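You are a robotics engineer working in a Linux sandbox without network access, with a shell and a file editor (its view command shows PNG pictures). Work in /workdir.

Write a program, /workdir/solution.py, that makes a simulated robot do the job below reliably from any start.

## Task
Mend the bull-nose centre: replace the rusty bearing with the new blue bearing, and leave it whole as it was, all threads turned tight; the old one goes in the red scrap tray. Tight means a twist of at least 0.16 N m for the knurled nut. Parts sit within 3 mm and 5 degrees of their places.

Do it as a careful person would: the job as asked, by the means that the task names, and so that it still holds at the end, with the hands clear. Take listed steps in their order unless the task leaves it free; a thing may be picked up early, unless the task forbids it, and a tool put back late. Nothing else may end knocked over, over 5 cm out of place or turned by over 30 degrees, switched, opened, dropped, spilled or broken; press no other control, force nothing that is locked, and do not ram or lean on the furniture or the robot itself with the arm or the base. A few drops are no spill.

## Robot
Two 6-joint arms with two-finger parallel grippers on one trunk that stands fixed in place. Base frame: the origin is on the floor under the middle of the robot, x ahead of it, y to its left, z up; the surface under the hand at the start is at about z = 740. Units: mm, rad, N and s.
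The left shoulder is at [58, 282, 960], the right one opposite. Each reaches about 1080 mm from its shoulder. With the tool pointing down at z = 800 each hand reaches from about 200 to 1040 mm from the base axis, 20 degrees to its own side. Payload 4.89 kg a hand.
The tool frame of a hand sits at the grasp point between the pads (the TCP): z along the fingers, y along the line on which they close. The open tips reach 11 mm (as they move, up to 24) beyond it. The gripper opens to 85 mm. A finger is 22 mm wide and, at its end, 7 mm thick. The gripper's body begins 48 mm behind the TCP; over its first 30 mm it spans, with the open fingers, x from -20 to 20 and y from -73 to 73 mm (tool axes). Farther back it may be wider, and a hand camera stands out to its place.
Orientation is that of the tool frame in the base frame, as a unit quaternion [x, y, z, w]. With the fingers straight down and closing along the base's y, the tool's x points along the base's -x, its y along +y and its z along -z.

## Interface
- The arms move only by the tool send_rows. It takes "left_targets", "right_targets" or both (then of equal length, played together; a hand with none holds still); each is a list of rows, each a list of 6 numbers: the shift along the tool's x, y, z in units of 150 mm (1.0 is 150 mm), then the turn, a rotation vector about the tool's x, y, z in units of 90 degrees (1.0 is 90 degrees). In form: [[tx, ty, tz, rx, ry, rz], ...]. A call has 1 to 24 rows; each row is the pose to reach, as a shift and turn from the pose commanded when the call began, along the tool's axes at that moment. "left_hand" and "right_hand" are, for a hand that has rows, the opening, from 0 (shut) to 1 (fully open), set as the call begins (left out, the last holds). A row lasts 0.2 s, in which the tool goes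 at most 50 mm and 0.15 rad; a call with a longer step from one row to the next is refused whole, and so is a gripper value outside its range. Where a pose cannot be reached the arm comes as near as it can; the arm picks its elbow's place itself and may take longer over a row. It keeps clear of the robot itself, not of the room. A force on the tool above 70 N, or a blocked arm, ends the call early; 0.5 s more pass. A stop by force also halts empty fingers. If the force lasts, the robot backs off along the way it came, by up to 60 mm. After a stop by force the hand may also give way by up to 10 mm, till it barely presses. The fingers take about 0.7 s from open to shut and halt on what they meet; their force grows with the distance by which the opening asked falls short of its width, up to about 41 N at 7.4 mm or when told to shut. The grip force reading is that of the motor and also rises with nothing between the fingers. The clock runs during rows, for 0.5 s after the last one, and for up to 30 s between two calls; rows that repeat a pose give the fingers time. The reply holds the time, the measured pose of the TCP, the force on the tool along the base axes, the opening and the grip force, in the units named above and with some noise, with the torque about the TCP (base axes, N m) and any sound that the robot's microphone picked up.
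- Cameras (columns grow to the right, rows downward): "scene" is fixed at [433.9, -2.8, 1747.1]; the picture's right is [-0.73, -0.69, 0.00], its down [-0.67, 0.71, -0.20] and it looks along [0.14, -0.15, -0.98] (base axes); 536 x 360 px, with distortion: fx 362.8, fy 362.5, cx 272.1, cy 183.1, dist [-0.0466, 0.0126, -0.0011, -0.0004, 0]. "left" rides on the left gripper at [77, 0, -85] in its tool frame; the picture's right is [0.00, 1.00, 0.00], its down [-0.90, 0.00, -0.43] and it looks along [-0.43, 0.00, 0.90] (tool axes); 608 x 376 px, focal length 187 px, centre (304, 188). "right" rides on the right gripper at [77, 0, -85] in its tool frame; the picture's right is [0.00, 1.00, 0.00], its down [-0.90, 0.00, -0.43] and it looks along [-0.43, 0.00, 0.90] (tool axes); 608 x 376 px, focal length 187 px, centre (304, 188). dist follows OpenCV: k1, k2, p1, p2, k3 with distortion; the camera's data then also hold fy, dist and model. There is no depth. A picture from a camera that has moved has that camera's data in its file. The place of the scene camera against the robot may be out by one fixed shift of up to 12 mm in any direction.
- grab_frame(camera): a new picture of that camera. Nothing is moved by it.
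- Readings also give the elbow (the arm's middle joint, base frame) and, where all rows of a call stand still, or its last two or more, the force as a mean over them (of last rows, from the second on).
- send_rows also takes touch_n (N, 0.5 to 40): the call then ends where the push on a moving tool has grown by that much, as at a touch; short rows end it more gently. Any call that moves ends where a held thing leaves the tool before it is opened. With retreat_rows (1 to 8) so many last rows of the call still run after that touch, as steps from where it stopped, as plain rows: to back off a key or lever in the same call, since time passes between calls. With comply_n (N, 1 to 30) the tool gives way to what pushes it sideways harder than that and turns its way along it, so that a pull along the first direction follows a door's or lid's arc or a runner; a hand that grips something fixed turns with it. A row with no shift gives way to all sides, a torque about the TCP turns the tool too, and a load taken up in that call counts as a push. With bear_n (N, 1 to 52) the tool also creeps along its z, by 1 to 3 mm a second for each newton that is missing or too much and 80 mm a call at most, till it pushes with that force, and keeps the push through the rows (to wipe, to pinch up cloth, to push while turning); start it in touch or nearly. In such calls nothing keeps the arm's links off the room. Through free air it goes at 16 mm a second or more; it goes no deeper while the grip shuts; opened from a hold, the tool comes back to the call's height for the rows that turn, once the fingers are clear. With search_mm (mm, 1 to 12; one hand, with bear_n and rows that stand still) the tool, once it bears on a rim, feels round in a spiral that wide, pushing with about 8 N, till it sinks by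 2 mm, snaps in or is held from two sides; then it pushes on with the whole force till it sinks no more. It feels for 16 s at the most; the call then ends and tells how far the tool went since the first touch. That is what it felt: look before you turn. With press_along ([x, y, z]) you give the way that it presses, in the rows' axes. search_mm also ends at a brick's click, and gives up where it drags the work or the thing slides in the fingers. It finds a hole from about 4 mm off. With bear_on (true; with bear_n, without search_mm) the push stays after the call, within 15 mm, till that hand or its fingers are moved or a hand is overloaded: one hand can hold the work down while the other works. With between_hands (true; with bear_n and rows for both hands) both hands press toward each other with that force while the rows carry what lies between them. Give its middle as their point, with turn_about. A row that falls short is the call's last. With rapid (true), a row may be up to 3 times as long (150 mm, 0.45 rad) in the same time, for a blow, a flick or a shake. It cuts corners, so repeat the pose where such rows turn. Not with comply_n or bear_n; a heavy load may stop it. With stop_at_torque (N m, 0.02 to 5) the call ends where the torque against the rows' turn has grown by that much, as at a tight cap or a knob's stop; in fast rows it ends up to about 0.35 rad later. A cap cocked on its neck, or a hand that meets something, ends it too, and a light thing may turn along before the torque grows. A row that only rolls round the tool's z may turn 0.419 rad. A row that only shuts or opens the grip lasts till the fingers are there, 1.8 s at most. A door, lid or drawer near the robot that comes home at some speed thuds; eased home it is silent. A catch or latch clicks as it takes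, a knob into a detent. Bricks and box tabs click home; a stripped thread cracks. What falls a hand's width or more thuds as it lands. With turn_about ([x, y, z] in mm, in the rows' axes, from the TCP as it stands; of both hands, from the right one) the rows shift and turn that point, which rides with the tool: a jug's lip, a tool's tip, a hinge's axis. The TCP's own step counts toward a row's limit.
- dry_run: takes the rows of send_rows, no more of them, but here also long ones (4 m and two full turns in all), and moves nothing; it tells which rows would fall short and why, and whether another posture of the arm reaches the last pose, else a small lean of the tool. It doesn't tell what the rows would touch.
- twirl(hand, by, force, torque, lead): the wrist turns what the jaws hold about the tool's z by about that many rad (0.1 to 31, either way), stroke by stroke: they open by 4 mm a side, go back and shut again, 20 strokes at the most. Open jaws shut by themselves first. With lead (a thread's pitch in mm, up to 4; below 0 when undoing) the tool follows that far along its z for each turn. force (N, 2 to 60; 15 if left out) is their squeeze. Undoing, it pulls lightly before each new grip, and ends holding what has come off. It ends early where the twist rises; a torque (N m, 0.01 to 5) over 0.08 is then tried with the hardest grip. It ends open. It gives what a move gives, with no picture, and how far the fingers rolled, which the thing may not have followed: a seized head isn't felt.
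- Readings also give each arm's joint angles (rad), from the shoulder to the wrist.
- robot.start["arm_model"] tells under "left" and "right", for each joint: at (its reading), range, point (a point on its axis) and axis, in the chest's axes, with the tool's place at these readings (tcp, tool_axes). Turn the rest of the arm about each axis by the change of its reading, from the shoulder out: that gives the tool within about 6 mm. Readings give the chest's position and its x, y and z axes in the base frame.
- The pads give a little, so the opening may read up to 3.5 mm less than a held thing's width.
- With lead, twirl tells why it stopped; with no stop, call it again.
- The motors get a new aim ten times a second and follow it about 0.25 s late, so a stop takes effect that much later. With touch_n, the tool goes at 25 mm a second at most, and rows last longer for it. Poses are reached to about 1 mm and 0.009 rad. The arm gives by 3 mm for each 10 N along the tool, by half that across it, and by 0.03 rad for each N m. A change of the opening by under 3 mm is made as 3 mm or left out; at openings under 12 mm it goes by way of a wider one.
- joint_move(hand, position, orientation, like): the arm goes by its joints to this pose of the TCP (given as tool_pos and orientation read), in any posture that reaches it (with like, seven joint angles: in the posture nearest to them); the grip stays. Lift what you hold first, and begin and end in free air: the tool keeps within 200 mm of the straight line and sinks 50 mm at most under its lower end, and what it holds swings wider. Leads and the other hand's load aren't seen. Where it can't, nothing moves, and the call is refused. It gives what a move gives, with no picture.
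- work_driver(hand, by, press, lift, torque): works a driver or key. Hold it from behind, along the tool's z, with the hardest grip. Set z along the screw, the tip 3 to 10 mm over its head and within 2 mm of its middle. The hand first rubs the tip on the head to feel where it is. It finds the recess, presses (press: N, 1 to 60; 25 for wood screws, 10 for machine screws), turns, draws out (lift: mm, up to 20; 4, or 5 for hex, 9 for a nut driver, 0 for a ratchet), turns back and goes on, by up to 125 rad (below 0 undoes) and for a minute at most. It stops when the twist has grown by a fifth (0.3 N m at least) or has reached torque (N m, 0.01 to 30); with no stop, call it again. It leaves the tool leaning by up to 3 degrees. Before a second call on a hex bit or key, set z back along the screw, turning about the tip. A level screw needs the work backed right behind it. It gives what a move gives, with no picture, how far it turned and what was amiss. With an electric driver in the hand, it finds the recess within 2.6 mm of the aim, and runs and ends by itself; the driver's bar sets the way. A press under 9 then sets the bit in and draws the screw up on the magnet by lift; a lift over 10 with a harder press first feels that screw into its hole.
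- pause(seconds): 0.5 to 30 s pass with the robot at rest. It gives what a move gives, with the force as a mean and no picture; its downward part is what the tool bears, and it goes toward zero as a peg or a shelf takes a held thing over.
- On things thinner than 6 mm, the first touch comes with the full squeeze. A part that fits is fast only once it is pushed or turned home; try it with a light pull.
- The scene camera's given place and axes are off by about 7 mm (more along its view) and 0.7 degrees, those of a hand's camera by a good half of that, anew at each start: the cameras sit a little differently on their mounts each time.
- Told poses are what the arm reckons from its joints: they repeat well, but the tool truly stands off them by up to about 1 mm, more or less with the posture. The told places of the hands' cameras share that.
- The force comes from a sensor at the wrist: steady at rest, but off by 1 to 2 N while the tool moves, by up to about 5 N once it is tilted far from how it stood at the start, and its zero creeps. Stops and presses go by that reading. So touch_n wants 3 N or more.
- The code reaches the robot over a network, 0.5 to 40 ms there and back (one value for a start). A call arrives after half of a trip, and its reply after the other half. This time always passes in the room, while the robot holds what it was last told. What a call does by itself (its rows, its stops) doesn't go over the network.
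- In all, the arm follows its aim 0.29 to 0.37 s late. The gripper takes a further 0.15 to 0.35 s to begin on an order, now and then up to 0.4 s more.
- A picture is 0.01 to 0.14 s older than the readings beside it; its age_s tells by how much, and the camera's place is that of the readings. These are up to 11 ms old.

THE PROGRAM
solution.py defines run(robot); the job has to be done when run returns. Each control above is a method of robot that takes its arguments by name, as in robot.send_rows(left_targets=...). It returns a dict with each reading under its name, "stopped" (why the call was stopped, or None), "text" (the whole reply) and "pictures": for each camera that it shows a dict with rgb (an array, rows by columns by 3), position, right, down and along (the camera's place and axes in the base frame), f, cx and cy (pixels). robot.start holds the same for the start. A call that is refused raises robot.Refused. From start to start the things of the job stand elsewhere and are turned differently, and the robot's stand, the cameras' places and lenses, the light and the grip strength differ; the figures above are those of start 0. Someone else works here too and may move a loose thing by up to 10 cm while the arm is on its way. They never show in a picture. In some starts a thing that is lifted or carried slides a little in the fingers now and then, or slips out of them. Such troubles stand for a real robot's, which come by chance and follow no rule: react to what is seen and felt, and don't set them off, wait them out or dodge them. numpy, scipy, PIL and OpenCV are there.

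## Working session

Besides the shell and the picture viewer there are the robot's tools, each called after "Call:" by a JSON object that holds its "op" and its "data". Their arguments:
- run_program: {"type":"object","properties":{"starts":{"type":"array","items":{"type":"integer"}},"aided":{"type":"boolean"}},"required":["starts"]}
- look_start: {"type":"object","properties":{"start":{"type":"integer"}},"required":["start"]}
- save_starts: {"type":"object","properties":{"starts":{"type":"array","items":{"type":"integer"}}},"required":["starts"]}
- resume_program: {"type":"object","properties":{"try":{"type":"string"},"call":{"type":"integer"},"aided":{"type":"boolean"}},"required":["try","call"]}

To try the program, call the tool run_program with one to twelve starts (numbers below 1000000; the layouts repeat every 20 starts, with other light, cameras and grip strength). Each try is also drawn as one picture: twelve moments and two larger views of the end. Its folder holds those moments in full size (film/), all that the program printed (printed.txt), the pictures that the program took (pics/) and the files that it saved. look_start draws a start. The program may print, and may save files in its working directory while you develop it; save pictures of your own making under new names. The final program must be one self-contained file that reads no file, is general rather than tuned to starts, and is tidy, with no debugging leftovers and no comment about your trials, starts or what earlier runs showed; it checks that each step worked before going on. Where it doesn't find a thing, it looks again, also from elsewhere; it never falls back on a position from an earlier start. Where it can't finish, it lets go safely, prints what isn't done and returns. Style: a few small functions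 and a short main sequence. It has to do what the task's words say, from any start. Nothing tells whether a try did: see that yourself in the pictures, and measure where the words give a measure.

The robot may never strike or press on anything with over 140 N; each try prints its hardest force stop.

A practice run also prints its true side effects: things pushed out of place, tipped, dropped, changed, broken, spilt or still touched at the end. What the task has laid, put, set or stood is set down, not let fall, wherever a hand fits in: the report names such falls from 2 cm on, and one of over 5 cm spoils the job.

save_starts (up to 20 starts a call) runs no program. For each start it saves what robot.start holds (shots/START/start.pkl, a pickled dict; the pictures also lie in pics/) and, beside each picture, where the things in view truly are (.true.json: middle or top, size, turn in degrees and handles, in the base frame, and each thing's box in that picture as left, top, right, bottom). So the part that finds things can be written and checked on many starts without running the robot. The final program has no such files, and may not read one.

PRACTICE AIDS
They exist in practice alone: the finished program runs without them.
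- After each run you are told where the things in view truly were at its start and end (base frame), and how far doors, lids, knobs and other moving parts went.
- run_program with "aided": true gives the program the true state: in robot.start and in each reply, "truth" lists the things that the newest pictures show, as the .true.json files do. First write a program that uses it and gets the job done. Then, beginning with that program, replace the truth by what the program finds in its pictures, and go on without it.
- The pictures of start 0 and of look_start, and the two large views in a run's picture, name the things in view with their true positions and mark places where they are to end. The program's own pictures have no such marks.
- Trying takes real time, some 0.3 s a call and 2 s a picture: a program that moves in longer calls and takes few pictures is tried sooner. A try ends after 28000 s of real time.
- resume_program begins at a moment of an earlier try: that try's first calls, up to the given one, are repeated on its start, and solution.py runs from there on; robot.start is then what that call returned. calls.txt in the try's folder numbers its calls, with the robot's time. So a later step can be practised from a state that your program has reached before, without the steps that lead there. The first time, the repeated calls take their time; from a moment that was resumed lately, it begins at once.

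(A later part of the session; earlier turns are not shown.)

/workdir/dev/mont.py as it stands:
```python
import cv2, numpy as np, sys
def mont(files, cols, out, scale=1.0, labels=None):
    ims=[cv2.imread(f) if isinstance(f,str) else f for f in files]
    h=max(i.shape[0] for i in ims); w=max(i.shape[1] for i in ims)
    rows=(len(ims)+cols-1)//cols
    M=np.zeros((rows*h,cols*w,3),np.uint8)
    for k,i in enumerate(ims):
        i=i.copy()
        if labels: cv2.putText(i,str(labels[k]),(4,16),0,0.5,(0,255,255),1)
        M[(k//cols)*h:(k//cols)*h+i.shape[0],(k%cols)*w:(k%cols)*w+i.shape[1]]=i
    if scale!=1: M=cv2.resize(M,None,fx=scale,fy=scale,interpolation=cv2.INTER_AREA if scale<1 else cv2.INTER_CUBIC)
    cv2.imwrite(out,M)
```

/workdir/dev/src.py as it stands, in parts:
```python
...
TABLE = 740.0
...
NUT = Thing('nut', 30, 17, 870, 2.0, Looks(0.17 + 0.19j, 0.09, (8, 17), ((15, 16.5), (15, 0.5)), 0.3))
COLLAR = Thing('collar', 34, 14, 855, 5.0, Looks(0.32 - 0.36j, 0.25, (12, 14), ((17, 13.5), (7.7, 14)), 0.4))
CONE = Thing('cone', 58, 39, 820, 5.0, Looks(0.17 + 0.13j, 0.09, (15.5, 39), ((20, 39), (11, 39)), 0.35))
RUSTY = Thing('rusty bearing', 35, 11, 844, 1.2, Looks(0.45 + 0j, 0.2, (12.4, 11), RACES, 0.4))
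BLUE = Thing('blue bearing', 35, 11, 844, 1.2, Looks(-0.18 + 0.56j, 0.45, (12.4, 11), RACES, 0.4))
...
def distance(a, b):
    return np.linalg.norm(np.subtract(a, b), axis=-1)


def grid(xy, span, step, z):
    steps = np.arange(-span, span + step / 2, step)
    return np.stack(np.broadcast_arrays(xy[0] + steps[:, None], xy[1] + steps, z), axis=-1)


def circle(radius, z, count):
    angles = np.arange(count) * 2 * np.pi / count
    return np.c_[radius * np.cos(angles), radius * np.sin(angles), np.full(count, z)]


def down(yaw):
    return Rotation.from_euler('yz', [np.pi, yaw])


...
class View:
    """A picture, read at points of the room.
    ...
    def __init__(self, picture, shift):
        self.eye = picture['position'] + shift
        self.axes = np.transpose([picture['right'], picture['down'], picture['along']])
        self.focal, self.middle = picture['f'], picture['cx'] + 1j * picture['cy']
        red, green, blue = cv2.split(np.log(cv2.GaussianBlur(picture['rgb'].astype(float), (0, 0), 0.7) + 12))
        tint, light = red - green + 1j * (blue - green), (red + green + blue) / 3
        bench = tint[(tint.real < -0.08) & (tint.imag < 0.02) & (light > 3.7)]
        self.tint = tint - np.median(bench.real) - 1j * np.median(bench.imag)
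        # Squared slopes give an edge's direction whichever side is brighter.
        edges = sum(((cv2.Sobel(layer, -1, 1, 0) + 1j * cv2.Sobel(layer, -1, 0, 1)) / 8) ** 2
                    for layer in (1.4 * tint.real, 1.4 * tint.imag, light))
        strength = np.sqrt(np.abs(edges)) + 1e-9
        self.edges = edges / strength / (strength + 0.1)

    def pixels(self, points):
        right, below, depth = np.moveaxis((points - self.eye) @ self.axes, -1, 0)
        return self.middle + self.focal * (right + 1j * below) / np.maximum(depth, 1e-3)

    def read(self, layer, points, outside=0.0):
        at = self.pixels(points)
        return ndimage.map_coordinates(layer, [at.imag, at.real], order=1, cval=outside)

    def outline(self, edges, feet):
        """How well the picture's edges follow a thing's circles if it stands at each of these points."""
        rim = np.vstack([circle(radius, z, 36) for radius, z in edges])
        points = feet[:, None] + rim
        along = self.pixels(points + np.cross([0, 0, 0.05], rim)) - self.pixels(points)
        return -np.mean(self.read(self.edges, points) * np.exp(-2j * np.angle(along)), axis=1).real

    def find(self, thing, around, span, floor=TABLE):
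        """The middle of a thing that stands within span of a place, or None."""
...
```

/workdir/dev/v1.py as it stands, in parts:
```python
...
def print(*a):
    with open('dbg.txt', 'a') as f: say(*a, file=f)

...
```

Call:
{"op": "run_program", "data": {"starts": [21,22,24,25,26,27,28,29,30,31], "aided": true}}

```text
start 21: the program ran to its end; ended at 667 s after 235 calls; force stops 0; side effects: none; picture: runs/019_start21/film.png
truly, at the start (base frame, mm): blue bearing middle [662.0, 19.0, 745.0], turned 162.0 degrees; centre cone middle [740.0, 50.0, 839.0], turned -90.0 degrees; brass clamp collar middle [740.0, 50.0, 862.0], turned -90.0 degrees; knurled nut middle [740.0, 50.0, 878.0], turned -90.0 degrees; centre scrap top [758.0, -95.0, 744.0], turned -5.0 degrees; red scrap tray middle [758.0, -95.0, 752.0], turned -5.0 degrees
truly, at the end (base frame, mm): blue bearing middle [740.0, 50.0, 849.0], turned -180.0 degrees; centre cone middle [740.0, 50.0, 839.0], turned -90.0 degrees; brass clamp collar middle [740.0, 50.0, 862.0], turned -90.0 degrees; knurled nut middle [740.0, 50.0, 879.0], turned -27.0 degrees; rusty bearing middle [762.0, -97.0, 749.0], turned -89.0 degrees; centre scrap top [758.0, -95.0, 744.0], turned -5.0 degrees
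Done: the blue bearing is in, the nut is tight and the rusty bearing is in the tray.

start 22: the program ran to its end; ended at 663 s after 237 calls; force stops 0; side effects: none; picture: runs/019_start22/film.png
truly, at the start (base frame, mm): blue bearing middle [604.0, 171.0, 745.0], turned -31.0 degrees; centre cone middle [640.0, 50.0, 839.0], turned -90.0 degrees; brass clamp collar middle [640.0, 50.0, 862.0], turned -90.0 degrees; knurled nut middle [640.0, 50.0, 878.0], turned -90.0 degrees; centre scrap top [661.0, -175.0, 744.0], turned -66.0 degrees; red scrap tray middle [661.0, -175.0, 752.0], turned -66.0 degrees
truly, at the end (base frame, mm): blue bearing middle [640.0, 50.0, 849.0], turned -30.0 degrees; centre cone middle [640.0, 50.0, 839.0], turned -90.0 degrees; brass clamp collar middle [640.0, 50.0, 862.0], turned -90.0 degrees; knurled nut middle [640.0, 50.0, 879.0], turned -30.0 degrees; rusty bearing middle [666.0, -176.0, 749.0], turned -90.0 degrees; centre scrap top [661.0, -175.0, 744.0], turned -66.0 degrees
Done: the blue bearing is in, the nut is tight and the rusty bearing is in the tray.

start 24: the program ran to its end; ended at 723 s after 274 calls; force stops 0; side effects: none; picture: runs/019_start24/film.png
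truly, at the start (base frame, mm): blue bearing middle [664.0, -35.0, 745.0], turned -100.0 degrees; centre cone middle [840.0, 50.0, 839.0], turned -90.0 degrees; brass clamp collar middle [840.0, 50.0, 862.0], turned -90.0 degrees; knurled nut middle [840.0, 50.0, 878.0], turned -90.0 degrees; centre scrap top [899.0, -158.0, 744.0], turned -100.0 degrees
truly, at the end (base frame, mm): centre cone middle [840.0, 51.0, 839.0], turned -90.0 degrees; brass clamp collar middle [840.0, 50.0, 862.0], turned -90.0 degrees; knurled nut middle [840.0, 50.0, 879.0], turned 27.0 degrees; rusty bearing middle [903.0, -156.0, 749.0], turned -88.0 degrees; centre scrap top [899.0, -158.0, 744.0], turned -100.0 degrees
Trying again: the rusty bearing slipped out of the hand.
Done: the blue bearing is in, the nut is tight and the rusty bearing is in the tray.

start 25: the program ran to its end; ended at 672 s after 242 calls; force stops 0; side effects: none; picture: runs/019_start25/film.png
truly, at the start (base frame, mm): blue bearing middle [640.0, 28.0, 745.0], turned 7.0 degrees; centre cone middle [740.0, 0.0, 839.0], turned -90.0 degrees; brass clamp collar middle [740.0, 0.0, 862.0], turned -90.0 degrees; knurled nut middle [740.0, 0.0, 878.0], turned -90.0 degrees; centre scrap top [594.0, -216.0, 744.0], turned 9.0 degrees; red scrap tray middle [594.0, -216.0, 752.0], turned 9.0 degrees
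truly, at the end (base frame, mm): blue bearing middle [740.0, 0.0, 849.0], turned 8.0 degrees; centre cone middle [740.0, 0.0, 839.0], turned -106.0 degrees; brass clamp collar middle [740.0, 0.0, 862.0], turned -90.0 degrees; knurled nut middle [740.0, 0.0, 879.0], turned -26.0 degrees; rusty bearing middle [596.0, -216.0, 749.0], turned -82.0 degrees; centre scrap top [594.0, -216.0, 744.0], turned 9.0 degrees
Trying again: the blue bearing slipped out of the hand.
Done: the blue bearing is in, the nut is tight and the rusty bearing is in the tray.

start 26: the program ran to its end; ended at 711 s after 277 calls; force stops 0; side effects: none; picture: runs/019_start26/film.png
truly, at the start (base frame, mm): blue bearing middle [828.0, 51.0, 745.0], turned -160.0 degrees; centre cone middle [740.0, 50.0, 839.0], turned -90.0 degrees; brass clamp collar middle [740.0, 50.0, 862.0], turned -90.0 degrees; knurled nut middle [740.0, 50.0, 878.0], turned -90.0 degrees; centre scrap top [508.0, -86.0, 744.0], turned 64.0 degrees; red scrap tray middle [508.0, -86.0, 752.0], turned 64.0 degrees
truly, at the end (base frame, mm): centre cone middle [740.0, 50.0, 839.0], turned -90.0 degrees; brass clamp collar middle [740.0, 50.0, 862.0], turned -90.0 degrees; knurled nut middle [740.0, 50.0, 879.0], turned 20.0 degrees; rusty bearing middle [512.0, -86.0, 749.0], turned -90.0 degrees; centre scrap top [508.0, -86.0, 744.0], turned 64.0 degrees
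Trying again: the blue bearing is no longer there.
Trying again: the blue bearing does not go over the shaft.
Done: the blue bearing is in, the nut is tight and the rusty bearing is in the tray.

start 27: the program ran to its end; ended at 665 s after 242 calls; force stops 0; side effects: none; picture: runs/019_start27/film.png
truly, at the start (base frame, mm): blue bearing middle [710.0, -75.0, 745.0], turned -72.0 degrees; centre cone middle [690.0, 50.0, 839.0], turned -90.0 degrees; brass clamp collar middle [690.0, 50.0, 862.0], turned -90.0 degrees; knurled nut middle [690.0, 50.0, 878.0], turned -90.0 degrees; centre scrap top [608.0, -192.0, 744.0], turned -90.0 degrees; red scrap tray middle [608.0, -192.0, 752.0], turned -90.0 degrees
truly, at the end (base frame, mm): blue bearing middle [690.0, 50.0, 849.0], turned -72.0 degrees; centre cone middle [690.0, 50.0, 839.0], turned -90.0 degrees; brass clamp collar middle [690.0, 50.0, 862.0], turned -90.0 degrees; knurled nut middle [690.0, 50.0, 879.0], turned -24.0 degrees; rusty bearing middle [611.0, -193.0, 749.0], turned -89.0 degrees; centre scrap top [608.0, -192.0, 744.0], turned -90.0 degrees
Trying again: the collar is no longer there.
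Done: the blue bearing is in, the nut is tight and the rusty bearing is in the tray.

start 28: the program ran to its end; ended at 665 s after 235 calls; force stops 0; side effects: none; picture: runs/019_start28/film.png
truly, at the start (base frame, mm): blue bearing middle [538.0, 72.0, 745.0], turned -81.0 degrees; centre cone middle [640.0, 50.0, 839.0], turned -90.0 degrees; brass clamp collar middle [640.0, 50.0, 862.0], turned -90.0 degrees; knurled nut middle [640.0, 50.0, 878.0], turned -90.0 degrees; centre scrap top [660.0, -144.0, 744.0], turned -96.0 degrees; red scrap tray middle [660.0, -144.0, 752.0], turned -96.0 degrees
truly, at the end (base frame, mm): blue bearing middle [640.0, 50.0, 849.0], turned -73.0 degrees; centre cone middle [640.0, 50.0, 839.0], turned -90.0 degrees; brass clamp collar middle [640.0, 50.0, 862.0], turned -90.0 degrees; knurled nut middle [640.0, 50.0, 879.0], turned -115.0 degrees; rusty bearing middle [666.0, -145.0, 749.0], turned -90.0 degrees; centre scrap top [660.0, -144.0, 744.0], turned -96.0 degrees
Done: the blue bearing is in, the nut is tight and the rusty bearing is in the tray.

start 29: the program ran to its end; ended at 656 s after 233 calls; force stops 0; side effects: none; picture: runs/019_start29/film.png
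truly, at the start (base frame, mm): blue bearing middle [695.0, -80.0, 745.0], turned -141.0 degrees; centre cone middle [690.0, 50.0, 839.0], turned -90.0 degrees; brass clamp collar middle [690.0, 50.0, 862.0], turned -90.0 degrees; knurled nut middle [690.0, 50.0, 878.0], turned -90.0 degrees; centre scrap top [653.0, -185.0, 744.0], turned 179.0 degrees; red scrap tray middle [653.0, -185.0, 752.0], turned 179.0 degrees
truly, at the end (base frame, mm): blue bearing middle [690.0, 50.0, 849.0], turned 180.0 degrees; centre cone middle [690.0, 50.0, 839.0], turned -90.0 degrees; brass clamp collar middle [690.0, 50.0, 862.0], turned -90.0 degrees; knurled nut middle [690.0, 50.0, 879.0], turned -31.0 degrees; rusty bearing middle [657.0, -185.0, 749.0], turned -90.0 degrees; centre scrap top [653.0, -185.0, 744.0], turned 179.0 degrees
Done: the blue bearing is in, the nut is tight and the rusty bearing is in the tray.

start 30: the program ran to its end; ended at 724 s after 269 calls; force stops 0; side effects: none; picture: runs/019_start30/film.png
truly, at the start (base frame, mm): blue bearing middle [860.0, 36.0, 745.0], turned -100.0 degrees; centre cone middle [740.0, 0.0, 839.0], turned -90.0 degrees; brass clamp collar middle [740.0, 0.0, 862.0], turned -90.0 degrees; knurled nut middle [740.0, 0.0, 878.0], turned -90.0 degrees; centre scrap top [673.0, -161.0, 744.0], turned -124.0 degrees; red scrap tray middle [673.0, -161.0, 752.0], turned -124.0 degrees
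truly, at the end (base frame, mm): blue bearing middle [740.0, 0.0, 849.0], turned -67.0 degrees; centre cone middle [739.0, 0.0, 839.0], turned -90.0 degrees; brass clamp collar middle [740.0, 0.0, 862.0], turned -83.0 degrees; knurled nut middle [740.0, 0.0, 878.0], turned -24.0 degrees; rusty bearing middle [678.0, -162.0, 749.0], turned -90.0 degrees; centre scrap top [673.0, -161.0, 744.0], turned -124.0 degrees
Trying again: the blue bearing slipped out of the hand.
Done: the blue bearing is in, the nut is tight and the rusty bearing is in the tray.

start 31: the program ran to its end; ended at 675 s after 242 calls; force stops 0; side effects: none; picture: runs/019_start31/film.png
truly, at the start (base frame, mm): blue bearing middle [664.0, -141.0, 745.0], turned -25.0 degrees; centre cone middle [740.0, 0.0, 839.0], turned -90.0 degrees; brass clamp collar middle [740.0, 0.0, 862.0], turned -90.0 degrees; knurled nut middle [740.0, 0.0, 878.0], turned -90.0 degrees; centre scrap top [792.0, -126.0, 744.0], turned 30.0 degrees
truly, at the end (base frame, mm): blue bearing middle [740.0, 0.0, 849.0], turned -45.0 degrees; centre cone middle [740.0, 1.0, 839.0], turned -90.0 degrees; brass clamp collar middle [740.0, 0.0, 862.0], turned -90.0 degrees; knurled nut middle [740.0, 0.0, 878.0], turned -27.0 degrees; rusty bearing middle [796.0, -128.0, 749.0], turned -90.0 degrees; centre scrap top [792.0, -126.0, 744.0], turned 30.0 degrees
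Trying again: the blue bearing is no longer there.
Done: the blue bearing is in, the nut is tight and the rusty bearing is in the tray.
```

```bash
cd /workdir; python dev/summ.py 019 1
```

```text
019_start21 r blue[-0.2  0.1][-0.1] cone[-0.3  0.5][0.3] coll[-0.2  0. ][-0.2] nut[0. 0.][-0.1] {'cent': 0.46, 'blue': 0.55, 'nut': 0.43, 'coll': 0.65, 'cone': 0.57, 'rust': 0.59}
019_start22 r blue[ 0.4 -0.2][0.4] cone[ 1.1 -0.3][32.9, 13.2, 10.0, 0.1] coll[ 0.8 -0.4][1.4] nut[ 0.8 -0.3][0.0] {'cent': 0.42, 'blue': 0.61, 'nut': 0.34, 'coll': 0.69, 'cone': 0.52, 'rust': 0.64}
019_start24 l blue[ 0.2 -0.3][0.1] cone[0.6 0.2][27.4, -0.1] coll[ 0.  -0.3][-0.2] nut[ 0.3 -0.2][-0.2] {'cent': 0.42, 'blue': 0.6, 'nut': 0.37, 'coll': 0.66, 'cone': 0.54, 'rust': 0.59}
      158 t=366 r fetch/pick_up [653.7, 54.7, 862.5] F=[-1.4, -0.5, -0.3] w=0.0   ['stopped in row 5 (right hand): the held thing left the tool; the commanded pose is now the measured one']
      158 fetch/pick_up !!! Mishap the rusty bearing slipped out of the hand
019_start25 r blue[0.4 0.4][0.0] cone[-0.2  0.1][-0.1] coll[ 0.3 -0.1][0.0] nut[-0.2  0.1][0.0] {'cent': 0.47, 'blue': 0.55, 'nut': 0.45, 'coll': 0.63, 'cone': 0.5, 'rust': 0.49}
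      148 t=350 r fetch/pick_up [639.8, 27.9, 908.8] F=[-0.7, 0.1, -0.6] w=0.0   ['stopped in row 7 (right hand): the held thing left the tool; the commanded pose is now the measured one']
      148 fetch/pick_up !!! Mishap the blue bearing slipped out of the hand
019_start26 l blue[ 0.  -0.3][22.9, 23.0, 22.7, 22.8, 22.7] blue[0.3 0. ][0.1] cone[ 0.  -0.1][0.2] coll[ 0.4 -0.3][-0.1] nut[-0.1 -0.3][0.2] {'cent': 0.41, 'blue': 0.5, 'nut': 0.45, 'coll': 0.64, 'cone': 0.54, 'rust': 0.55}
      147 fetch/pick_up !!! Mishap the blue bearing is no longer there
      173 fit !!! Mishap the blue bearing does not go over the shaft
019_start27 r blue[-0.3  0. ][0.1] cone[0.9 0.2][0.0] coll[ 0.1 -0.1][0.0] nut[-0.1  0.1][0.1] {'cent': 0.45, 'blue': 0.59, 'nut': 0.47, 'coll': 0.57, 'cone': 0.56, 'rust': 0.53}
      189 fetch/pick_up !!! Mishap the collar is no longer there
019_start28 r blue[0.  0.2][0.0] cone[ 0.6 -0.1][-0.2] coll[0.2 0.1][-0.2] nut[ 0.2 -0.4][-0.1] {'cent': 0.38, 'blue': 0.64, 'nut': 0.33, 'coll': 0.66, 'cone': 0.54, 'rust': 0.63}
019_start29 r blue[ 0.5 -0.1][-0.1] cone[-0.2  0.2][-0.3] coll[0.2 0.1][-0.5] nut[0.5 0. ][0.0] {'cent': 0.44, 'blue': 0.52, 'nut': 0.35, 'coll': 0.65, 'cone': 0.55, 'rust': 0.61}
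019_start30 r blue[ 0.4 -0.2][0.0] cone[-0.1 -0.5][7.3, 0.0] coll[0.7 0. ][-0.1] nut[ 0.7 -0.2][-0.1] {'cent': 0.47, 'blue': 0.52, 'nut': 0.45, 'coll': 0.7, 'cone': 0.58, 'rust': 0.56}
      FORCE 118 t=299 r park/set_down [612.8, 44.6, 793.6] F=[-1.6, -2.2, 17.6] w=47.1   
      FORCE 119 t=300 r park/set_down/feel [613.3, 44.7, 798.3] F=[-0.3, -1.1, 9.9] w=42.9 TOUCH  
      153 t=361 l fetch/pick_up [859.2, 35.7, 856.2] F=[0.4, 0.0, 0.1] w=0.0   ['stopped in row 5 (left hand): the held thing left the tool; the commanded pose is now the measured one']
      153 fetch/pick_up !!! Mishap the blue bearing slipped out of the hand
019_start31 r blue[0.2 0.1][0.2] cone[0.4 0.2][0.0] coll[0.1 0. ][-0.3] nut[-0.3 -0.1][-0.1] {'cent': 0.44, 'blue': 0.58, 'nut': 0.4, 'coll': 0.68, 'cone': 0.53, 'rust': 0.64}
      144 fetch/pick_up !!! Mishap the blue bearing is no longer there
```

```bash
cd /workdir; p(){ awk -v a=$2 -v b=$3 '{ if ($1+0>0) n=$1+0; if (n>=a && n<=b) print }' runs/$1/dbg.txt | cut -c1-170; echo; }; p 019_start30 112 124; p 019_start30 150 158; p 019_start24 155 163; p 019_start25 145 152; p 019_start26 143 195
```

```text
112 t=290 r fetch/take_off/grip [740.2, 0.6, 845.0] F=[0.5, -1.0, 0.1] w=58.1   
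      GRIP cone foot [ 0.2 -0.  24.5] yaw 0.00
113 t=293 r fetch/take_off [740.1, 0.5, 924.8] F=[0.5, -0.9, -4.8] w=58.1   
      TRUTH thrust bearing [740.0, 0.0, 824.0] tilt 0
      TRUTH centre cone [740.0, 0.0, 919.0] tilt 1
115 t=295 r park [609.7, 0.2, 945.0] F=[0.8, 0.2, -4.9] w=58.1   
      TRUTH centre cone [610.0, 0.0, 940.0] tilt 1
117 t=296 r park/set_down [611.6, 43.5, 924.5] F=[0.3, -0.6, -4.6] w=58.1   
118 t=299 r park/set_down [612.8, 44.6, 793.6] F=[-1.6, -2.2, 17.6] w=47.1   
119 t=300 r park/set_down/feel [613.3, 44.7, 798.3] F=[-0.3, -1.1, 9.9] w=42.9 TOUCH  
120 t=303 r park/set_down/release [612.9, 44.6, 798.3] F=[0.3, -0.5, -0.2] w=57.4   
121 t=304 r park/set_down [611.9, 43.3, 823.8] F=[0.8, -0.7, -0.7] w=57.4   
      TRUTH centre cone [613.0, 45.0, 759.0] tilt 0
      FIND 122 cone span 12: [613.7  45.8] 0.58
123 t=306 r park/set_down [612.0, 43.5, 925.7] F=[0.3, -0.4, -0.6] w=57.4   
124 t=307 r fetch/stack_top [611.8, 43.4, 949.6] F=[0.5, -0.3, -0.4] w=57.4   

150 t=354 l fetch/pick_up [859.4, 35.8, 801.0] F=[0.2, -0.2, 0.4] w=55.1   
151 t=357 l fetch/pick_up [859.0, 35.9, 764.4] F=[0.3, -0.2, 0.6] w=55.1   
152 t=360 l fetch/pick_up/grip [859.0, 35.8, 764.5] F=[0.6, 0.1, 0.1] w=34.6   
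      GRIP blue bearing foot [-0.1  0.  24.5] yaw -0.35
153 t=361 l fetch/pick_up [859.2, 35.7, 856.2] F=[0.4, 0.0, 0.1] w=0.0   ['stopped in row 5 (left hand): the held thing left the tool; the commanded pose is now the measu
!!! Mishap the blue bearing slipped out of the hand
154 t=362 l free_hands [859.0, 35.7, 925.0] F=[0.3, -0.3, -0.3] w=0.0   
155 t=364 l fetch/pick_up/hover [861.4, 35.5, 925.1] F=[0.0, 0.1, -0.5] w=0.0   
      FIND 156 blue bearing span 130: [861.4  37.9] 0.72
157 t=366 l fetch/pick_up [861.7, 37.8, 924.6] F=[0.0, -0.3, -0.6] w=55.1   
158 t=367 l fetch/pick_up [861.4, 37.7, 801.5] F=[0.5, 0.5, 0.2] w=55.1   
      FIND 159 blue bearing span 12: [859.7  38.5] 0.70

155 t=360 r fetch/pick_up [654.5, 55.2, 801.2] F=[-1.9, -0.5, -0.4] w=55.2   
156 t=363 r fetch/pick_up [654.0, 55.0, 763.8] F=[-1.3, 0.4, -0.6] w=55.2   
157 t=365 r fetch/pick_up/grip [654.0, 54.9, 764.0] F=[-1.2, 0.5, 0.2] w=34.8   
      GRIP rusty bearing foot [-0.5 -0.  24. ] yaw 0.00
158 t=366 r fetch/pick_up [653.7, 54.7, 862.5] F=[-1.4, -0.5, -0.3] w=0.0   ['stopped in row 5 (right hand): the held thing left the tool; the commanded pose is now the m
!!! Mishap the rusty bearing slipped out of the hand
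159 t=368 r free_hands [653.8, 54.9, 925.6] F=[-1.1, 0.2, -1.1] w=0.0   
160 t=369 r fetch/pick_up/hover [655.0, 53.9, 924.3] F=[-1.2, 0.4, 0.1] w=0.0   
      TRUTH rusty bearing [656.0, 42.0, 745.0] tilt 0
      FIND 161 rusty bearing span 130: [654.9  44.8] 0.59
162 t=370 r fetch/pick_up [654.8, 44.7, 924.6] F=[-1.1, 0.1, -1.0] w=54.8   
163 t=372 r fetch/pick_up [655.0, 44.6, 800.5] F=[-0.8, -0.1, -0.2] w=54.8   
      FIND 164 rusty bearing span 12: [654.8  44.4] 0.62

145 t=344 r fetch/pick_up [640.0, 27.8, 801.3] F=[-0.9, 0.5, -0.1] w=55.6   
146 t=346 r fetch/pick_up [640.2, 27.8, 764.5] F=[-1.0, 0.1, -0.4] w=55.6   
147 t=348 r fetch/pick_up/grip [640.2, 27.8, 764.5] F=[-1.0, 0.0, -0.4] w=34.0   
      GRIP blue bearing foot [-0.3 -0.  24.5] yaw -0.17
148 t=350 r fetch/pick_up [639.8, 27.9, 908.8] F=[-0.7, 0.1, -0.6] w=0.0   ['stopped in row 7 (right hand): the held thing left the tool; the commanded pose is now the me
!!! Mishap the blue bearing slipped out of the hand
149 t=351 r free_hands [639.9, 27.8, 924.4] F=[-0.4, -0.1, -0.8] w=0.0   
150 t=352 r fetch/pick_up/hover [638.1, 26.9, 925.2] F=[-0.7, 0.1, -0.4] w=0.0   
      TRUTH blue bearing [639.0, 23.0, 745.0] tilt 0
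      FIND 151 blue bearing span 130: [636.6  23.3] 0.72
152 t=354 r fetch/pick_up [636.4, 23.3, 925.2] F=[-1.0, 0.7, -0.4] w=55.6   

143 t=336 l scrap/set_down [512.1, -86.1, 924.6] F=[0.5, -0.1, -0.3] w=48.8   
144 t=338 l fetch/pick_up/hover [826.9, 50.0, 924.7] F=[-0.3, -0.2, 0.2] w=48.8   
      FIND 145 blue bearing span 130: [828.3  51.8] 0.69
146 t=341 l fetch/pick_up [828.0, 51.4, 925.2] F=[0.1, 0.5, -0.1] w=55.0   
147 t=342 l fetch/pick_up [828.5, 51.2, 800.8] F=[0.2, 0.1, 0.2] w=55.0   
      TRUTH blue bearing [823.0, -16.0, 745.0] tilt 0
      FIND 148 blue bearing span 12: None 
!!! Mishap the blue bearing is no longer there
149 t=344 l free_hands [828.5, 51.0, 925.1] F=[0.1, -0.6, -0.2] w=55.0   
150 t=346 l fetch/pick_up/hover [828.5, 50.9, 925.0] F=[0.4, -0.1, -0.1] w=55.0   
      FIND 151 blue bearing span 130: [823.3 -16.3] 0.68
152 t=347 l fetch/pick_up/hover [823.0, -16.3, 924.3] F=[0.3, 0.3, 0.4] w=55.0   
      FIND 153 blue bearing span 130: [823.3 -15.2] 0.70
154 t=352 l fetch/pick_up [823.2, -15.9, 924.4] F=[0.0, 0.2, 0.1] w=55.0   
155 t=354 l fetch/pick_up [823.1, -15.5, 801.2] F=[0.6, 0.4, 0.4] w=55.0   
      FIND 156 blue bearing span 12: [820.6 -14.7] 0.72
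157 t=355 l fetch/pick_up [821.3, -15.2, 801.4] F=[0.7, 0.0, 0.2] w=55.0   
158 t=357 l fetch/pick_up [821.0, -15.2, 764.6] F=[-0.4, 0.4, 0.7] w=55.0   
159 t=359 l fetch/pick_up/grip [821.0, -15.2, 764.8] F=[0.1, 0.4, 1.0] w=34.3   
      GRIP blue bearing foot [-0.6 -0.  24.8] yaw 2.27
160 t=361 l fetch/pick_up [820.9, -15.1, 925.1] F=[0.5, 0.1, -0.5] w=34.3   
      FIT blue bearing aim [739.6, 50.8] seat 868.8
161 t=366 l fit [739.9, 50.2, 924.4] F=[0.4, -0.2, -0.4] w=34.3   
162 t=368 l fit/feel [739.8, 50.4, 915.2] F=[0.7, 0.1, -0.4] w=34.3   
163 t=369 l fit [739.7, 50.1, 912.8] F=[0.7, -0.3, -0.6] w=34.3   
164 t=373 l fit/feel [739.5, 50.7, 891.7] F=[0.3, 0.5, 0.3] w=34.3 TOUCH  
165 t=374 l fit [739.6, 50.8, 892.5] F=[0.1, 0.2, -0.3] w=34.3   
166 t=375 l fit/feel [739.2, 50.8, 891.8] F=[-0.1, 0.2, 0.8] w=34.3 TOUCH  
167 t=376 l fit [739.4, 50.6, 892.4] F=[0.4, -0.1, -0.9] w=34.3   
168 t=378 l fit/feel [739.5, 50.7, 891.5] F=[0.6, -0.1, 0.1] w=34.3 TOUCH  
169 t=379 l fit [739.6, 50.6, 892.3] F=[0.7, 0.2, -0.7] w=34.3   
170 t=380 l fit/feel [739.7, 50.5, 891.6] F=[0.6, 0.0, 0.2] w=34.3 TOUCH  
171 t=381 l fit [739.6, 50.6, 892.2] F=[0.6, 0.4, -0.3] w=34.3   
172 t=382 l fit/feel [739.6, 50.5, 891.5] F=[0.5, 0.2, 0.7] w=34.3 TOUCH  
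173 t=383 l fit [739.6, 50.5, 892.4] F=[0.5, 0.3, -0.6] w=34.3   
!!! Mishap the blue bearing does not go over the shaft
174 t=386 l free_hands [739.4, 50.3, 925.3] F=[0.3, 0.0, -0.7] w=34.3   
175 t=387 l free_hands [739.4, 50.3, 925.1] F=[0.3, 0.0, -0.7] w=34.3   
      TRUTH blue bearing [737.0, 50.0, 906.0] tilt 0
177 t=389 l free_hands/park/set_down [735.9, -116.4, 924.1] F=[0.6, 0.8, -0.3] w=34.3   
178 t=391 l free_hands/park/set_down [736.2, -116.7, 784.8] F=[0.5, 0.1, -0.4] w=34.3   
179 t=394 l free_hands/park/set_down/feel [736.2, -116.8, 764.8] F=[0.4, 0.0, 1.0] w=34.3 TOUCH  
180 t=396 l free_hands/park/set_down/release [736.2, -116.8, 764.8] F=[0.3, 0.4, 0.2] w=48.4   
181 t=397 l free_hands/park/set_down [736.3, -116.7, 800.9] F=[0.2, 0.4, 0.4] w=48.4   
      TRUTH blue bearing [734.0, -117.0, 745.0] tilt 0
      FIND 182 blue bearing span 12: [ 734. -116.] 0.69
183 t=399 l free_hands/park/set_down [736.1, -116.8, 925.3] F=[0.6, 0.0, 0.3] w=48.4   
184 t=400 l fetch/pick_up/hover [736.2, -116.8, 925.0] F=[0.3, 0.4, -0.2] w=48.4   
      FIND 185 blue bearing span 130: [ 733.7 -116.7] 0.69
186 t=402 l fetch/pick_up [733.9, -116.6, 924.2] F=[0.3, 0.3, 0.0] w=55.4   
187 t=403 l fetch/pick_up [733.8, -116.9, 801.3] F=[-0.1, 0.3, 0.5] w=55.4   
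      FIND 188 blue bearing span 12: [ 734.3 -116.1] 0.68
189 t=404 l fetch/pick_up [734.3, -115.8, 801.4] F=[0.7, 0.1, -0.2] w=55.4   
190 t=407 l fetch/pick_up [734.4, -116.0, 764.2] F=[-0.2, 0.1, -0.2] w=55.4   
191 t=409 l fetch/pick_up/grip [734.4, -116.1, 764.4] F=[0.0, 0.3, -0.1] w=34.3   
      GRIP blue bearing foot [ 0.1 -0.  24.4] yaw 0.00
192 t=411 l fetch/pick_up [734.0, -116.2, 924.8] F=[0.6, 0.1, -0.8] w=34.3   
      FIT blue bearing aim [740.3, 50.8] seat 868.4
193 t=413 l fit [740.3, 50.6, 925.2] F=[0.7, -0.1, -0.4] w=34.3   
194 t=415 l fit/feel [740.3, 50.2, 915.1] F=[0.3, 0.1, -0.2] w=34.3   
195 t=416 l fit [740.0, 51.7, 913.0] F=[-0.3, 0.4, -0.8] w=34.3   
```

```bash
cd /workdir/dev; head -40 ../runs/019_start26/dbg.txt | cut -c1-150 | tail -26; cat > e4.py <<'E'
import pickle,sys
from src import *
from mont import mont
L={e['n']:e for e in pickle.load(open('../runs/019_start26/log.pkl','rb'))}
ims=[]
for n,part,fl,c in [(156,BLUE,740,(823,-16)),(188,BLUE,740,(734,-117))]+[(n,NUT,870,(740,50)) for n,e in L.items() if 'see_nut' in e['tag']]:
    e=L[n]; v=View(e['pic'],0); xy=v.find(part,c,15,fl); R=Rotation.from_quat(e['quat'])
    print(n,xy-c,R.inv().apply([*(xy-c),0]).round(1), (R*down(0).inv()).as_rotvec().round(4), R.inv().apply(e['pic']['position']-e['pos']).round(2), R.inv().apply(e['pic']['along']).round(4))
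    p=v.pixels(np.array([*xy,fl+part.height])); u,w=int(p.real),int(p.imag)
    im=cv2.resize(e['pic']['rgb'][w-40:w+40,u-40:u+40,::-1],None,fx=5,fy=5,interpolation=cv2.INTER_CUBIC)
    for r,z in part.looks.edges:
        for q in v.pixels(np.array([*xy,fl])+circle(r,z,24)): cv2.circle(im,(int((q.real-u+40.5)*5),int((q.imag-w+40.5)*5)),1,(0,0,255),-1)
    ims.append(im)
mont(ims,3,'m1.png')
E
python e4.py
```

```text
      FIND 6 blue bearing span 420: None 
      FIND 6 scrap tray span 420: [506.2 -92.6] 
  7 t=10 r survey/search [740.0, -90.1, 1090.5] F=[0.2, 0.3, -0.1] w=85.0   
      FIND 8 blue bearing span 420: [826.8  50.2] 0.51
  9 t=12 r survey/clear_way_for/rest [740.2, -90.2, 1090.6] F=[-0.1, 0.5, -0.2] w=85.0   
 10 t=15 r survey/clear_way_for/rest [429.7, -399.3, 1130.1] F=[-0.1, 0.5, 0.0] w=85.0   
 11 t=18 l gauge [735.7, 48.8, 949.7] F=[0.3, 0.2, 0.2] w=85.0   
 12 t=22 l gauge/see_nut [736.0, 48.8, 937.2] F=[0.4, -0.1, 0.2] w=46.4   
      FIND 13 nut span 24: [741.5  47.3] 0.47
 14 t=27 l gauge/see_nut [736.0, 48.7, 937.4] F=[0.2, 0.0, 0.1] w=46.4   
 15 t=28 l gauge/see_nut [735.9, 48.7, 936.7] F=[0.1, 0.0, 0.2] w=46.4   
      FIND 16 nut span 24: [736.6  54.6] 0.45
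 17 t=30 l gauge [738.2, 50.6, 936.7] F=[0.2, 0.0, 0.3] w=46.4   
 18 t=32 l gauge [739.0, 50.7, 895.7] F=[0.3, -0.1, 0.8] w=46.4   
 19 t=34 l gauge/grip [740.2, 50.7, 896.1] F=[4.1, -1.2, 0.5] w=29.6   
      GRIP nut foot [-0.2  0.  26.1] yaw 1.57
 20 t=36 l gauge/release [740.2, 50.7, 896.1] F=[0.0, -0.4, 0.2] w=44.1   
 21 t=40 l gauge [739.8, 51.3, 895.3] F=[0.2, -0.1, -0.1] w=44.1   
 22 t=41 l gauge [739.8, 51.3, 895.3] F=[0.0, -0.4, -0.2] w=44.1   
 23 t=42 l gauge/grip [739.8, 50.8, 895.4] F=[0.8, -2.5, -0.1] w=29.6   
      GRIP nut foot [-0.4  0.  25.4] yaw 0.00
 24 t=44 l gauge/release [739.9, 50.6, 895.5] F=[0.3, -0.4, -0.1] w=44.1   
 25 t=45 l gauge/see_nut [739.9, 50.5, 937.3] F=[-0.1, 0.5, -0.3] w=46.8   
      FIND 26 nut span 24: [742.1  52.4] 0.50
 27 t=46 l fetch/stack_top [740.0, 50.3, 949.9] F=[0.1, -0.4, -0.2] w=46.8   
 28 t=48 l fetch/stack_top [740.0, 50.2, 949.8] F=[0.2, -0.3, -0.5] w=19.9   
156 [-4.8  1.8] [-4.5  2.5  0. ] [0.005  0.0025 2.2662] [ 76.45   1.11 -84.11] [-0.4302 -0.0017  0.9028]
188 [2.2 2.5] [-2.2  2.5 -0. ] [-0.     0.002  0.002] [ 78.07  -0.14 -84.24] [-4.297e-01 -1.000e-04  9.029e-01]
13 [ 1.5 -2.7] [-2.7  1.5 -0. ] [-0.0022  0.0022 -1.5736] [ 76.5   -1.35 -84.1 ] [-0.4291 -0.0015  0.9032]
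16 [-3.4  4.6] [-4.6  3.4 -0. ] [-0.0022 -0.0022  1.5722] [ 77.4    1.17 -84.  ] [-0.432   0.0017  0.9019]
26 [2.1 2.4] [-2.1  2.4 -0. ] [-0.002 -0.002 -0.004] [ 77.83  -0.88 -84.15] [-0.4302  0.0011  0.9028]
```

View /workdir/dev/m1.png

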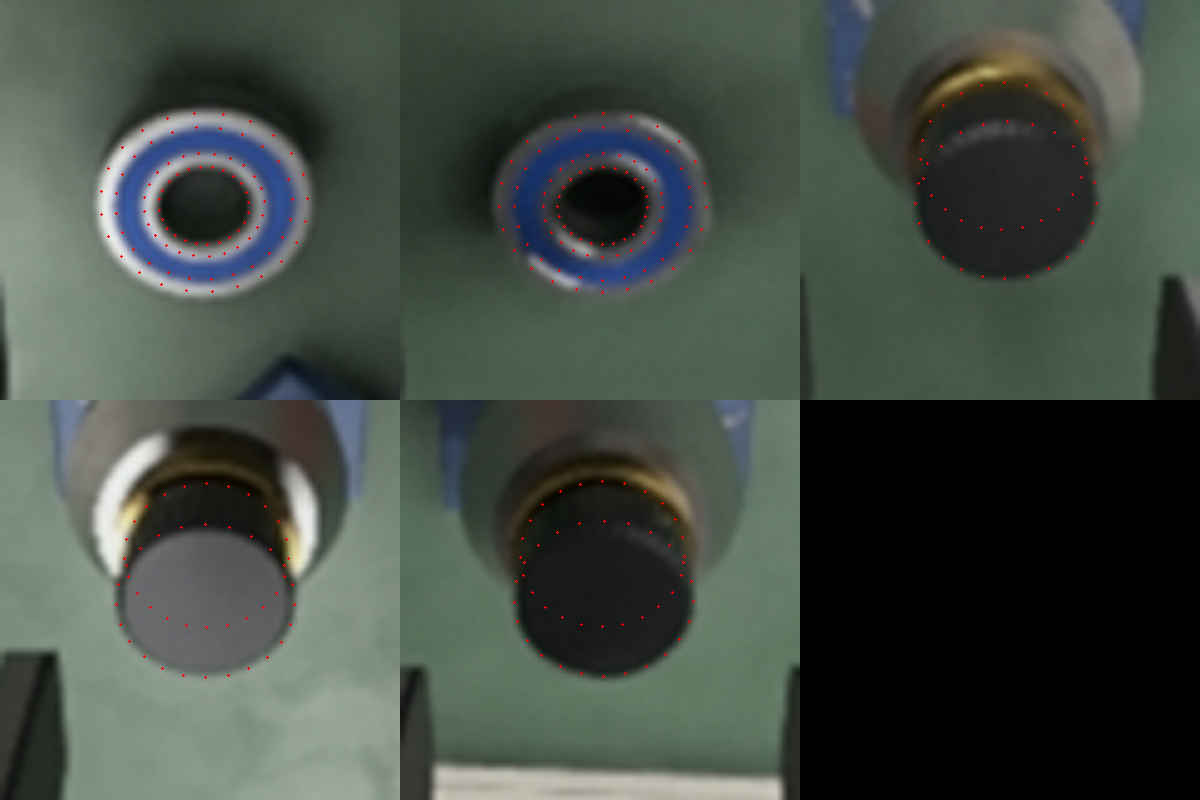

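```bash
cd /workdir/dev; cat > e5.py <<'E'
import pickle,sys,glob,re
from src import *
np.set_printoptions(precision=1,suppress=True)
for f in sorted(glob.glob('../runs/019*/log.pkl')):
    L=pickle.load(open(f,'rb')); D=open(f.replace('log.pkl','dbg.txt')).read()
    g=[np.array(m.split(','),float) for m in re.findall(r'gauge/grip \[(.*?)\]',D)]; ax=np.array([g[0][0],g[1][1]])
    s1=s2=''
    for e in L:
        if 'see_nut' not in e['tag']: continue
        R=Rotation.from_quat(e['quat']); v=View(e['pic'],0); xy=v.find(NUT,ax,15,870)
        s1+=str(R.inv().apply([*(xy-ax),0])[:2])
        v.eye=e['pos']+R.apply([77,0,-85]); xy=v.find(NUT,ax,15,870)
        s2+=str(R.inv().apply([*(xy-ax),0])[:2])
    print(f[8:19],s1,'|',s2,R.inv().apply(e['pic']['position']-e['pos']), e['pic']['f'])
E
python e5.py; cat > e6.py <<'E'
import pickle,sys,glob,re
from src import *
N={NUT:'knurled nut',COLLAR:'brass clamp collar',CONE:'centre cone',RUSTY:'rusty bearing',BLUE:'blue bearing'}
res={}
for f in sorted(glob.glob('../runs/019*/log.pkl')):
    for e in pickle.load(open(f,'rb')):
        tag=e['tag'].split('/')[-1]
        if tag not in ('hover','park','search','pick_up','set_down'): continue
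        v=View(e['pic'],0); T={t['name']:t for t in e['truth']}
        for p,n in N.items():
            span,around=(300,(680,0)) if tag=='search' else (130,e['pos'][:2])
            feet=grid(around,span,2.0,TABLE).reshape(-1,3)
            feet=feet[v.read(1.0*(abs(v.tint-p.looks.tint)<p.looks.spread),feet[:,None]+circle(*p.looks.face,8)).mean(1)>0.55]
            if not len(feet): continue
            sc=v.outline(p.looks.edges,feet)
            there=n in T and T[n]['foot_top_z'][0]<746
            near=distance(feet[:,:2],T[n]['centre'][:2])<(25 if tag=='search' else 14) if there else np.zeros(len(feet),bool)
            far=distance(feet[:,:2],T[n]['centre'][:2])>35 if there else ~near
            kind={'pick_up':'near','set_down':'near','park':'hover'}.get(tag,tag)
            if near.any() and distance(T[n]['centre'][:2],e['pos'][:2])<(15 if kind!='search' else 999): res.setdefault((p.name,kind,'true'),[]).append((round(sc[near].max(),2),f[17:19],e['n']))
            if far.any(): res.setdefault((p.name,kind,'false'),[]).append((round(sc[far].max(),2),f[17:19],e['n']))
for k in sorted(res):
    r=sorted(res[k],reverse=k[2]=='false'); print(k,len(r),' '.join(f'{a:.2f}({b}:{c})' for a,b,c in r[:6]))
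E
python e6.py
```

```text
019_start21 [ 7.6 -3.4][ 6.8 -3. ][ 8.2 -3.1] | [ 5.6 -3.1][ 5.2 -3.3][ 6.  -3.3] [ 78.3   0.  -84.6] 187.0
019_start22 [ 5.2 -3.6][ 4.9 -2.5][ 4.9 -3.8] | [ 6.4 -3.7][ 5.2 -2.8][ 4.9 -3.6] [ 77.1  -1.2 -85.7] 187.0
019_start24 [ 5.7 -2.3][ 0.8 -2.4][ 0.5 -2.1] | [ 0.4 -2.6][ 1.1 -2.6][ 0.6 -2.7] [ 76.7   0.9 -84.1] 187.0
019_start25 [-0.8  6.2][0.  6.1][-0.2  5.7] | [0.3 6. ][-0.1  6.3][0.2 6.2] [ 77.   -0.2 -85.5] 187.0
019_start26 [-3.5  1.3][-3.8  3.6][-1.9  1.6] | [-3.5  2.7][-4.8  2.5][-3.2  2.5] [ 77.6  -1.  -84. ] 187.0
019_start27 [ 0.6 -3.2][-1.4 -3.7][-0.4 -3.1] | [ 0.4 -3.4][-0.5 -3.8][ 0.4 -3.4] [ 76.3   0.5 -85.2] 187.0
019_start28 [2.7 3.1][2.9 1.5][2.5 1.6] | [3.1 3.2][3.2 0.9][2.7 2. ] [ 76.9   0.1 -85.6] 187.0
019_start29 [ 0.7 -2.9][-4.4 -2.1][-2.  -2.7] | [ 0.9 -2.4][-4.5 -2.4][-2.3 -2.1] [ 77.2  -0.7 -85.3] 187.0
019_start30 [ 0.5 -1.9][-0.3 -1. ][ 1.7 -1.8] | [ 0.4 -1.5][ 0.1 -1.6][ 1.9 -2. ] [ 77.1   0.6 -85.7] 187.0
019_start31 [0.  1.3][0.3 1. ][0.4 1.6] | [0.1 1.2][0.9 1.2][1.  1.4] [ 76.7   0.2 -85. ] 187.0
```

```bash
cd /workdir/dev; sed -i "s/split('\/')\[-1\]/split('\/')[-2]/" e6.py; python e6.py; cat > e4.py <<'E'
import pickle,sys
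from src import *
from mont import mont
ims=[];labs=[]
for s in (24,28,29,30):
  for e in pickle.load(open(f'../runs/019_start{s}/log.pkl','rb')):
    if 'see_nut' not in e['tag']: continue
    part,fl=NUT,870
    v=View(e['pic'],0); xy=v.find(part,e['pos'][:2],20,fl)
    p=v.pixels(np.array([*xy,fl+part.height])); u,w=int(p.real),int(p.imag)-10
    im=cv2.resize(((e['pic']['rgb'][w-35:w+35,u-35:u+35,::-1]/255.)**0.6*255).astype(np.uint8),None,fx=4,fy=4,interpolation=cv2.INTER_CUBIC)
    for r,z in part.looks.edges:
        for q in v.pixels(np.array([*xy,fl])+circle(r,z,24)): cv2.circle(im,(int((q.real-u+35.5)*4),int((q.imag-w+35.5)*4)),1,(0,0,255),-1)
    ims.append(im); labs.append(s)
mont(ims,6,'m1.png',labels=labs)
E
python e4.py
```

```text
('blue bearing', 'hover', 'false') 80 0.34(21:165) 0.29(30:164) 0.27(27:195) 0.26(30:199) 0.26(26:250) 0.24(30:177)
('blue bearing', 'hover', 'true') 16 0.67(26:145) 0.67(29:142) 0.68(26:185) 0.69(26:153) 0.70(31:142) 0.71(25:151)
('blue bearing', 'near', 'false') 73 0.26(29:167) 0.25(26:89) 0.25(25:119) 0.24(29:145) 0.24(29:120) 0.23(30:122)
('blue bearing', 'near', 'true') 16 0.64(31:153) 0.65(25:154) 0.66(30:180) 0.67(25:144) 0.67(26:188) 0.67(28:145)
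('blue bearing', 'search', 'false') 22 0.35(26:6) 0.34(29:6) 0.33(30:4) 0.32(26:4) 0.32(21:4) 0.31(28:4)
('blue bearing', 'search', 'true') 22 0.12(26:6) 0.50(26:4) 0.50(26:8) 0.51(29:4) 0.51(30:6) 0.53(21:4)
('collar', 'hover', 'false') 29 0.32(21:96) 0.31(22:96) 0.30(30:96) 0.29(27:96) 0.29(26:100) 0.28(25:96)
('collar', 'hover', 'true') 11 0.39(30:222) 0.71(25:195) 0.71(26:230) 0.71(29:186) 0.73(21:188) 0.73(24:227)
('collar', 'near', 'true') 20 0.56(21:102) 0.58(27:102) 0.59(27:198) 0.61(26:106) 0.61(29:189) 0.61(30:102)
('collar', 'search', 'false') 18 0.52(28:6) 0.33(24:8) 0.31(29:4) 0.31(22:4) 0.30(31:4) 0.30(28:4)
('cone', 'hover', 'false') 100 0.52(30:156) 0.48(30:146) 0.47(25:141) 0.45(25:151) 0.44(26:145) 0.44(24:181)
('cone', 'hover', 'true') 10 0.65(26:207) 0.67(25:173) 0.70(22:163) 0.71(21:165) 0.72(29:164) 0.72(30:199)
('cone', 'near', 'false') 92 0.35(25:119) 0.33(21:140) 0.28(24:106) 0.25(29:139) 0.22(30:149) 0.20(31:139)
('cone', 'near', 'true') 20 0.47(31:120) 0.48(31:175) 0.49(25:119) 0.51(22:166) 0.51(24:126) 0.51(26:123)
('cone', 'search', 'false') 22 0.63(28:6) 0.63(27:6) 0.63(22:4) 0.60(26:8) 0.57(29:6) 0.56(21:6)
('nut', 'hover', 'false') 99 0.72(28:114) 0.72(28:96) 0.69(26:151) 0.69(25:96) 0.68(31:150) 0.68(27:142)
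('nut', 'hover', 'true') 10 0.50(26:250) 0.50(28:207) 0.51(24:247) 0.51(25:215) 0.51(29:206) 0.52(21:208)
('nut', 'near', 'false') 92 0.55(24:89) 0.52(27:145) 0.51(26:182) 0.51(26:156) 0.51(25:144) 0.50(30:149)
('nut', 'near', 'true') 20 0.35(28:210) 0.35(29:209) 0.35(31:218) 0.36(22:85) 0.37(24:89) 0.37(24:250)
('nut', 'search', 'false') 22 0.68(24:8) 0.64(28:6) 0.57(22:6) 0.57(21:6) 0.55(31:4) 0.53(27:4)
('rusty bearing', 'hover', 'false') 31 0.36(31:133) 0.36(29:133) 0.36(22:132) 0.34(27:133) 0.34(21:134) 0.32(26:136)
('rusty bearing', 'hover', 'true') 2 0.56(24:151) 0.57(24:161)
('rusty bearing', 'near', 'false') 22 0.12(26:89) 0.12(25:198) 0.11(25:102) 0.09(29:145) 0.09(27:145) 0.09(26:253)
('rusty bearing', 'near', 'true') 13 0.47(25:138) 0.53(26:142) 0.53(27:139) 0.53(30:141) 0.55(21:140) 0.56(31:139)
('rusty bearing', 'search', 'false') 3 0.28(21:4) 0.26(28:6) 0.04(21:6)
```

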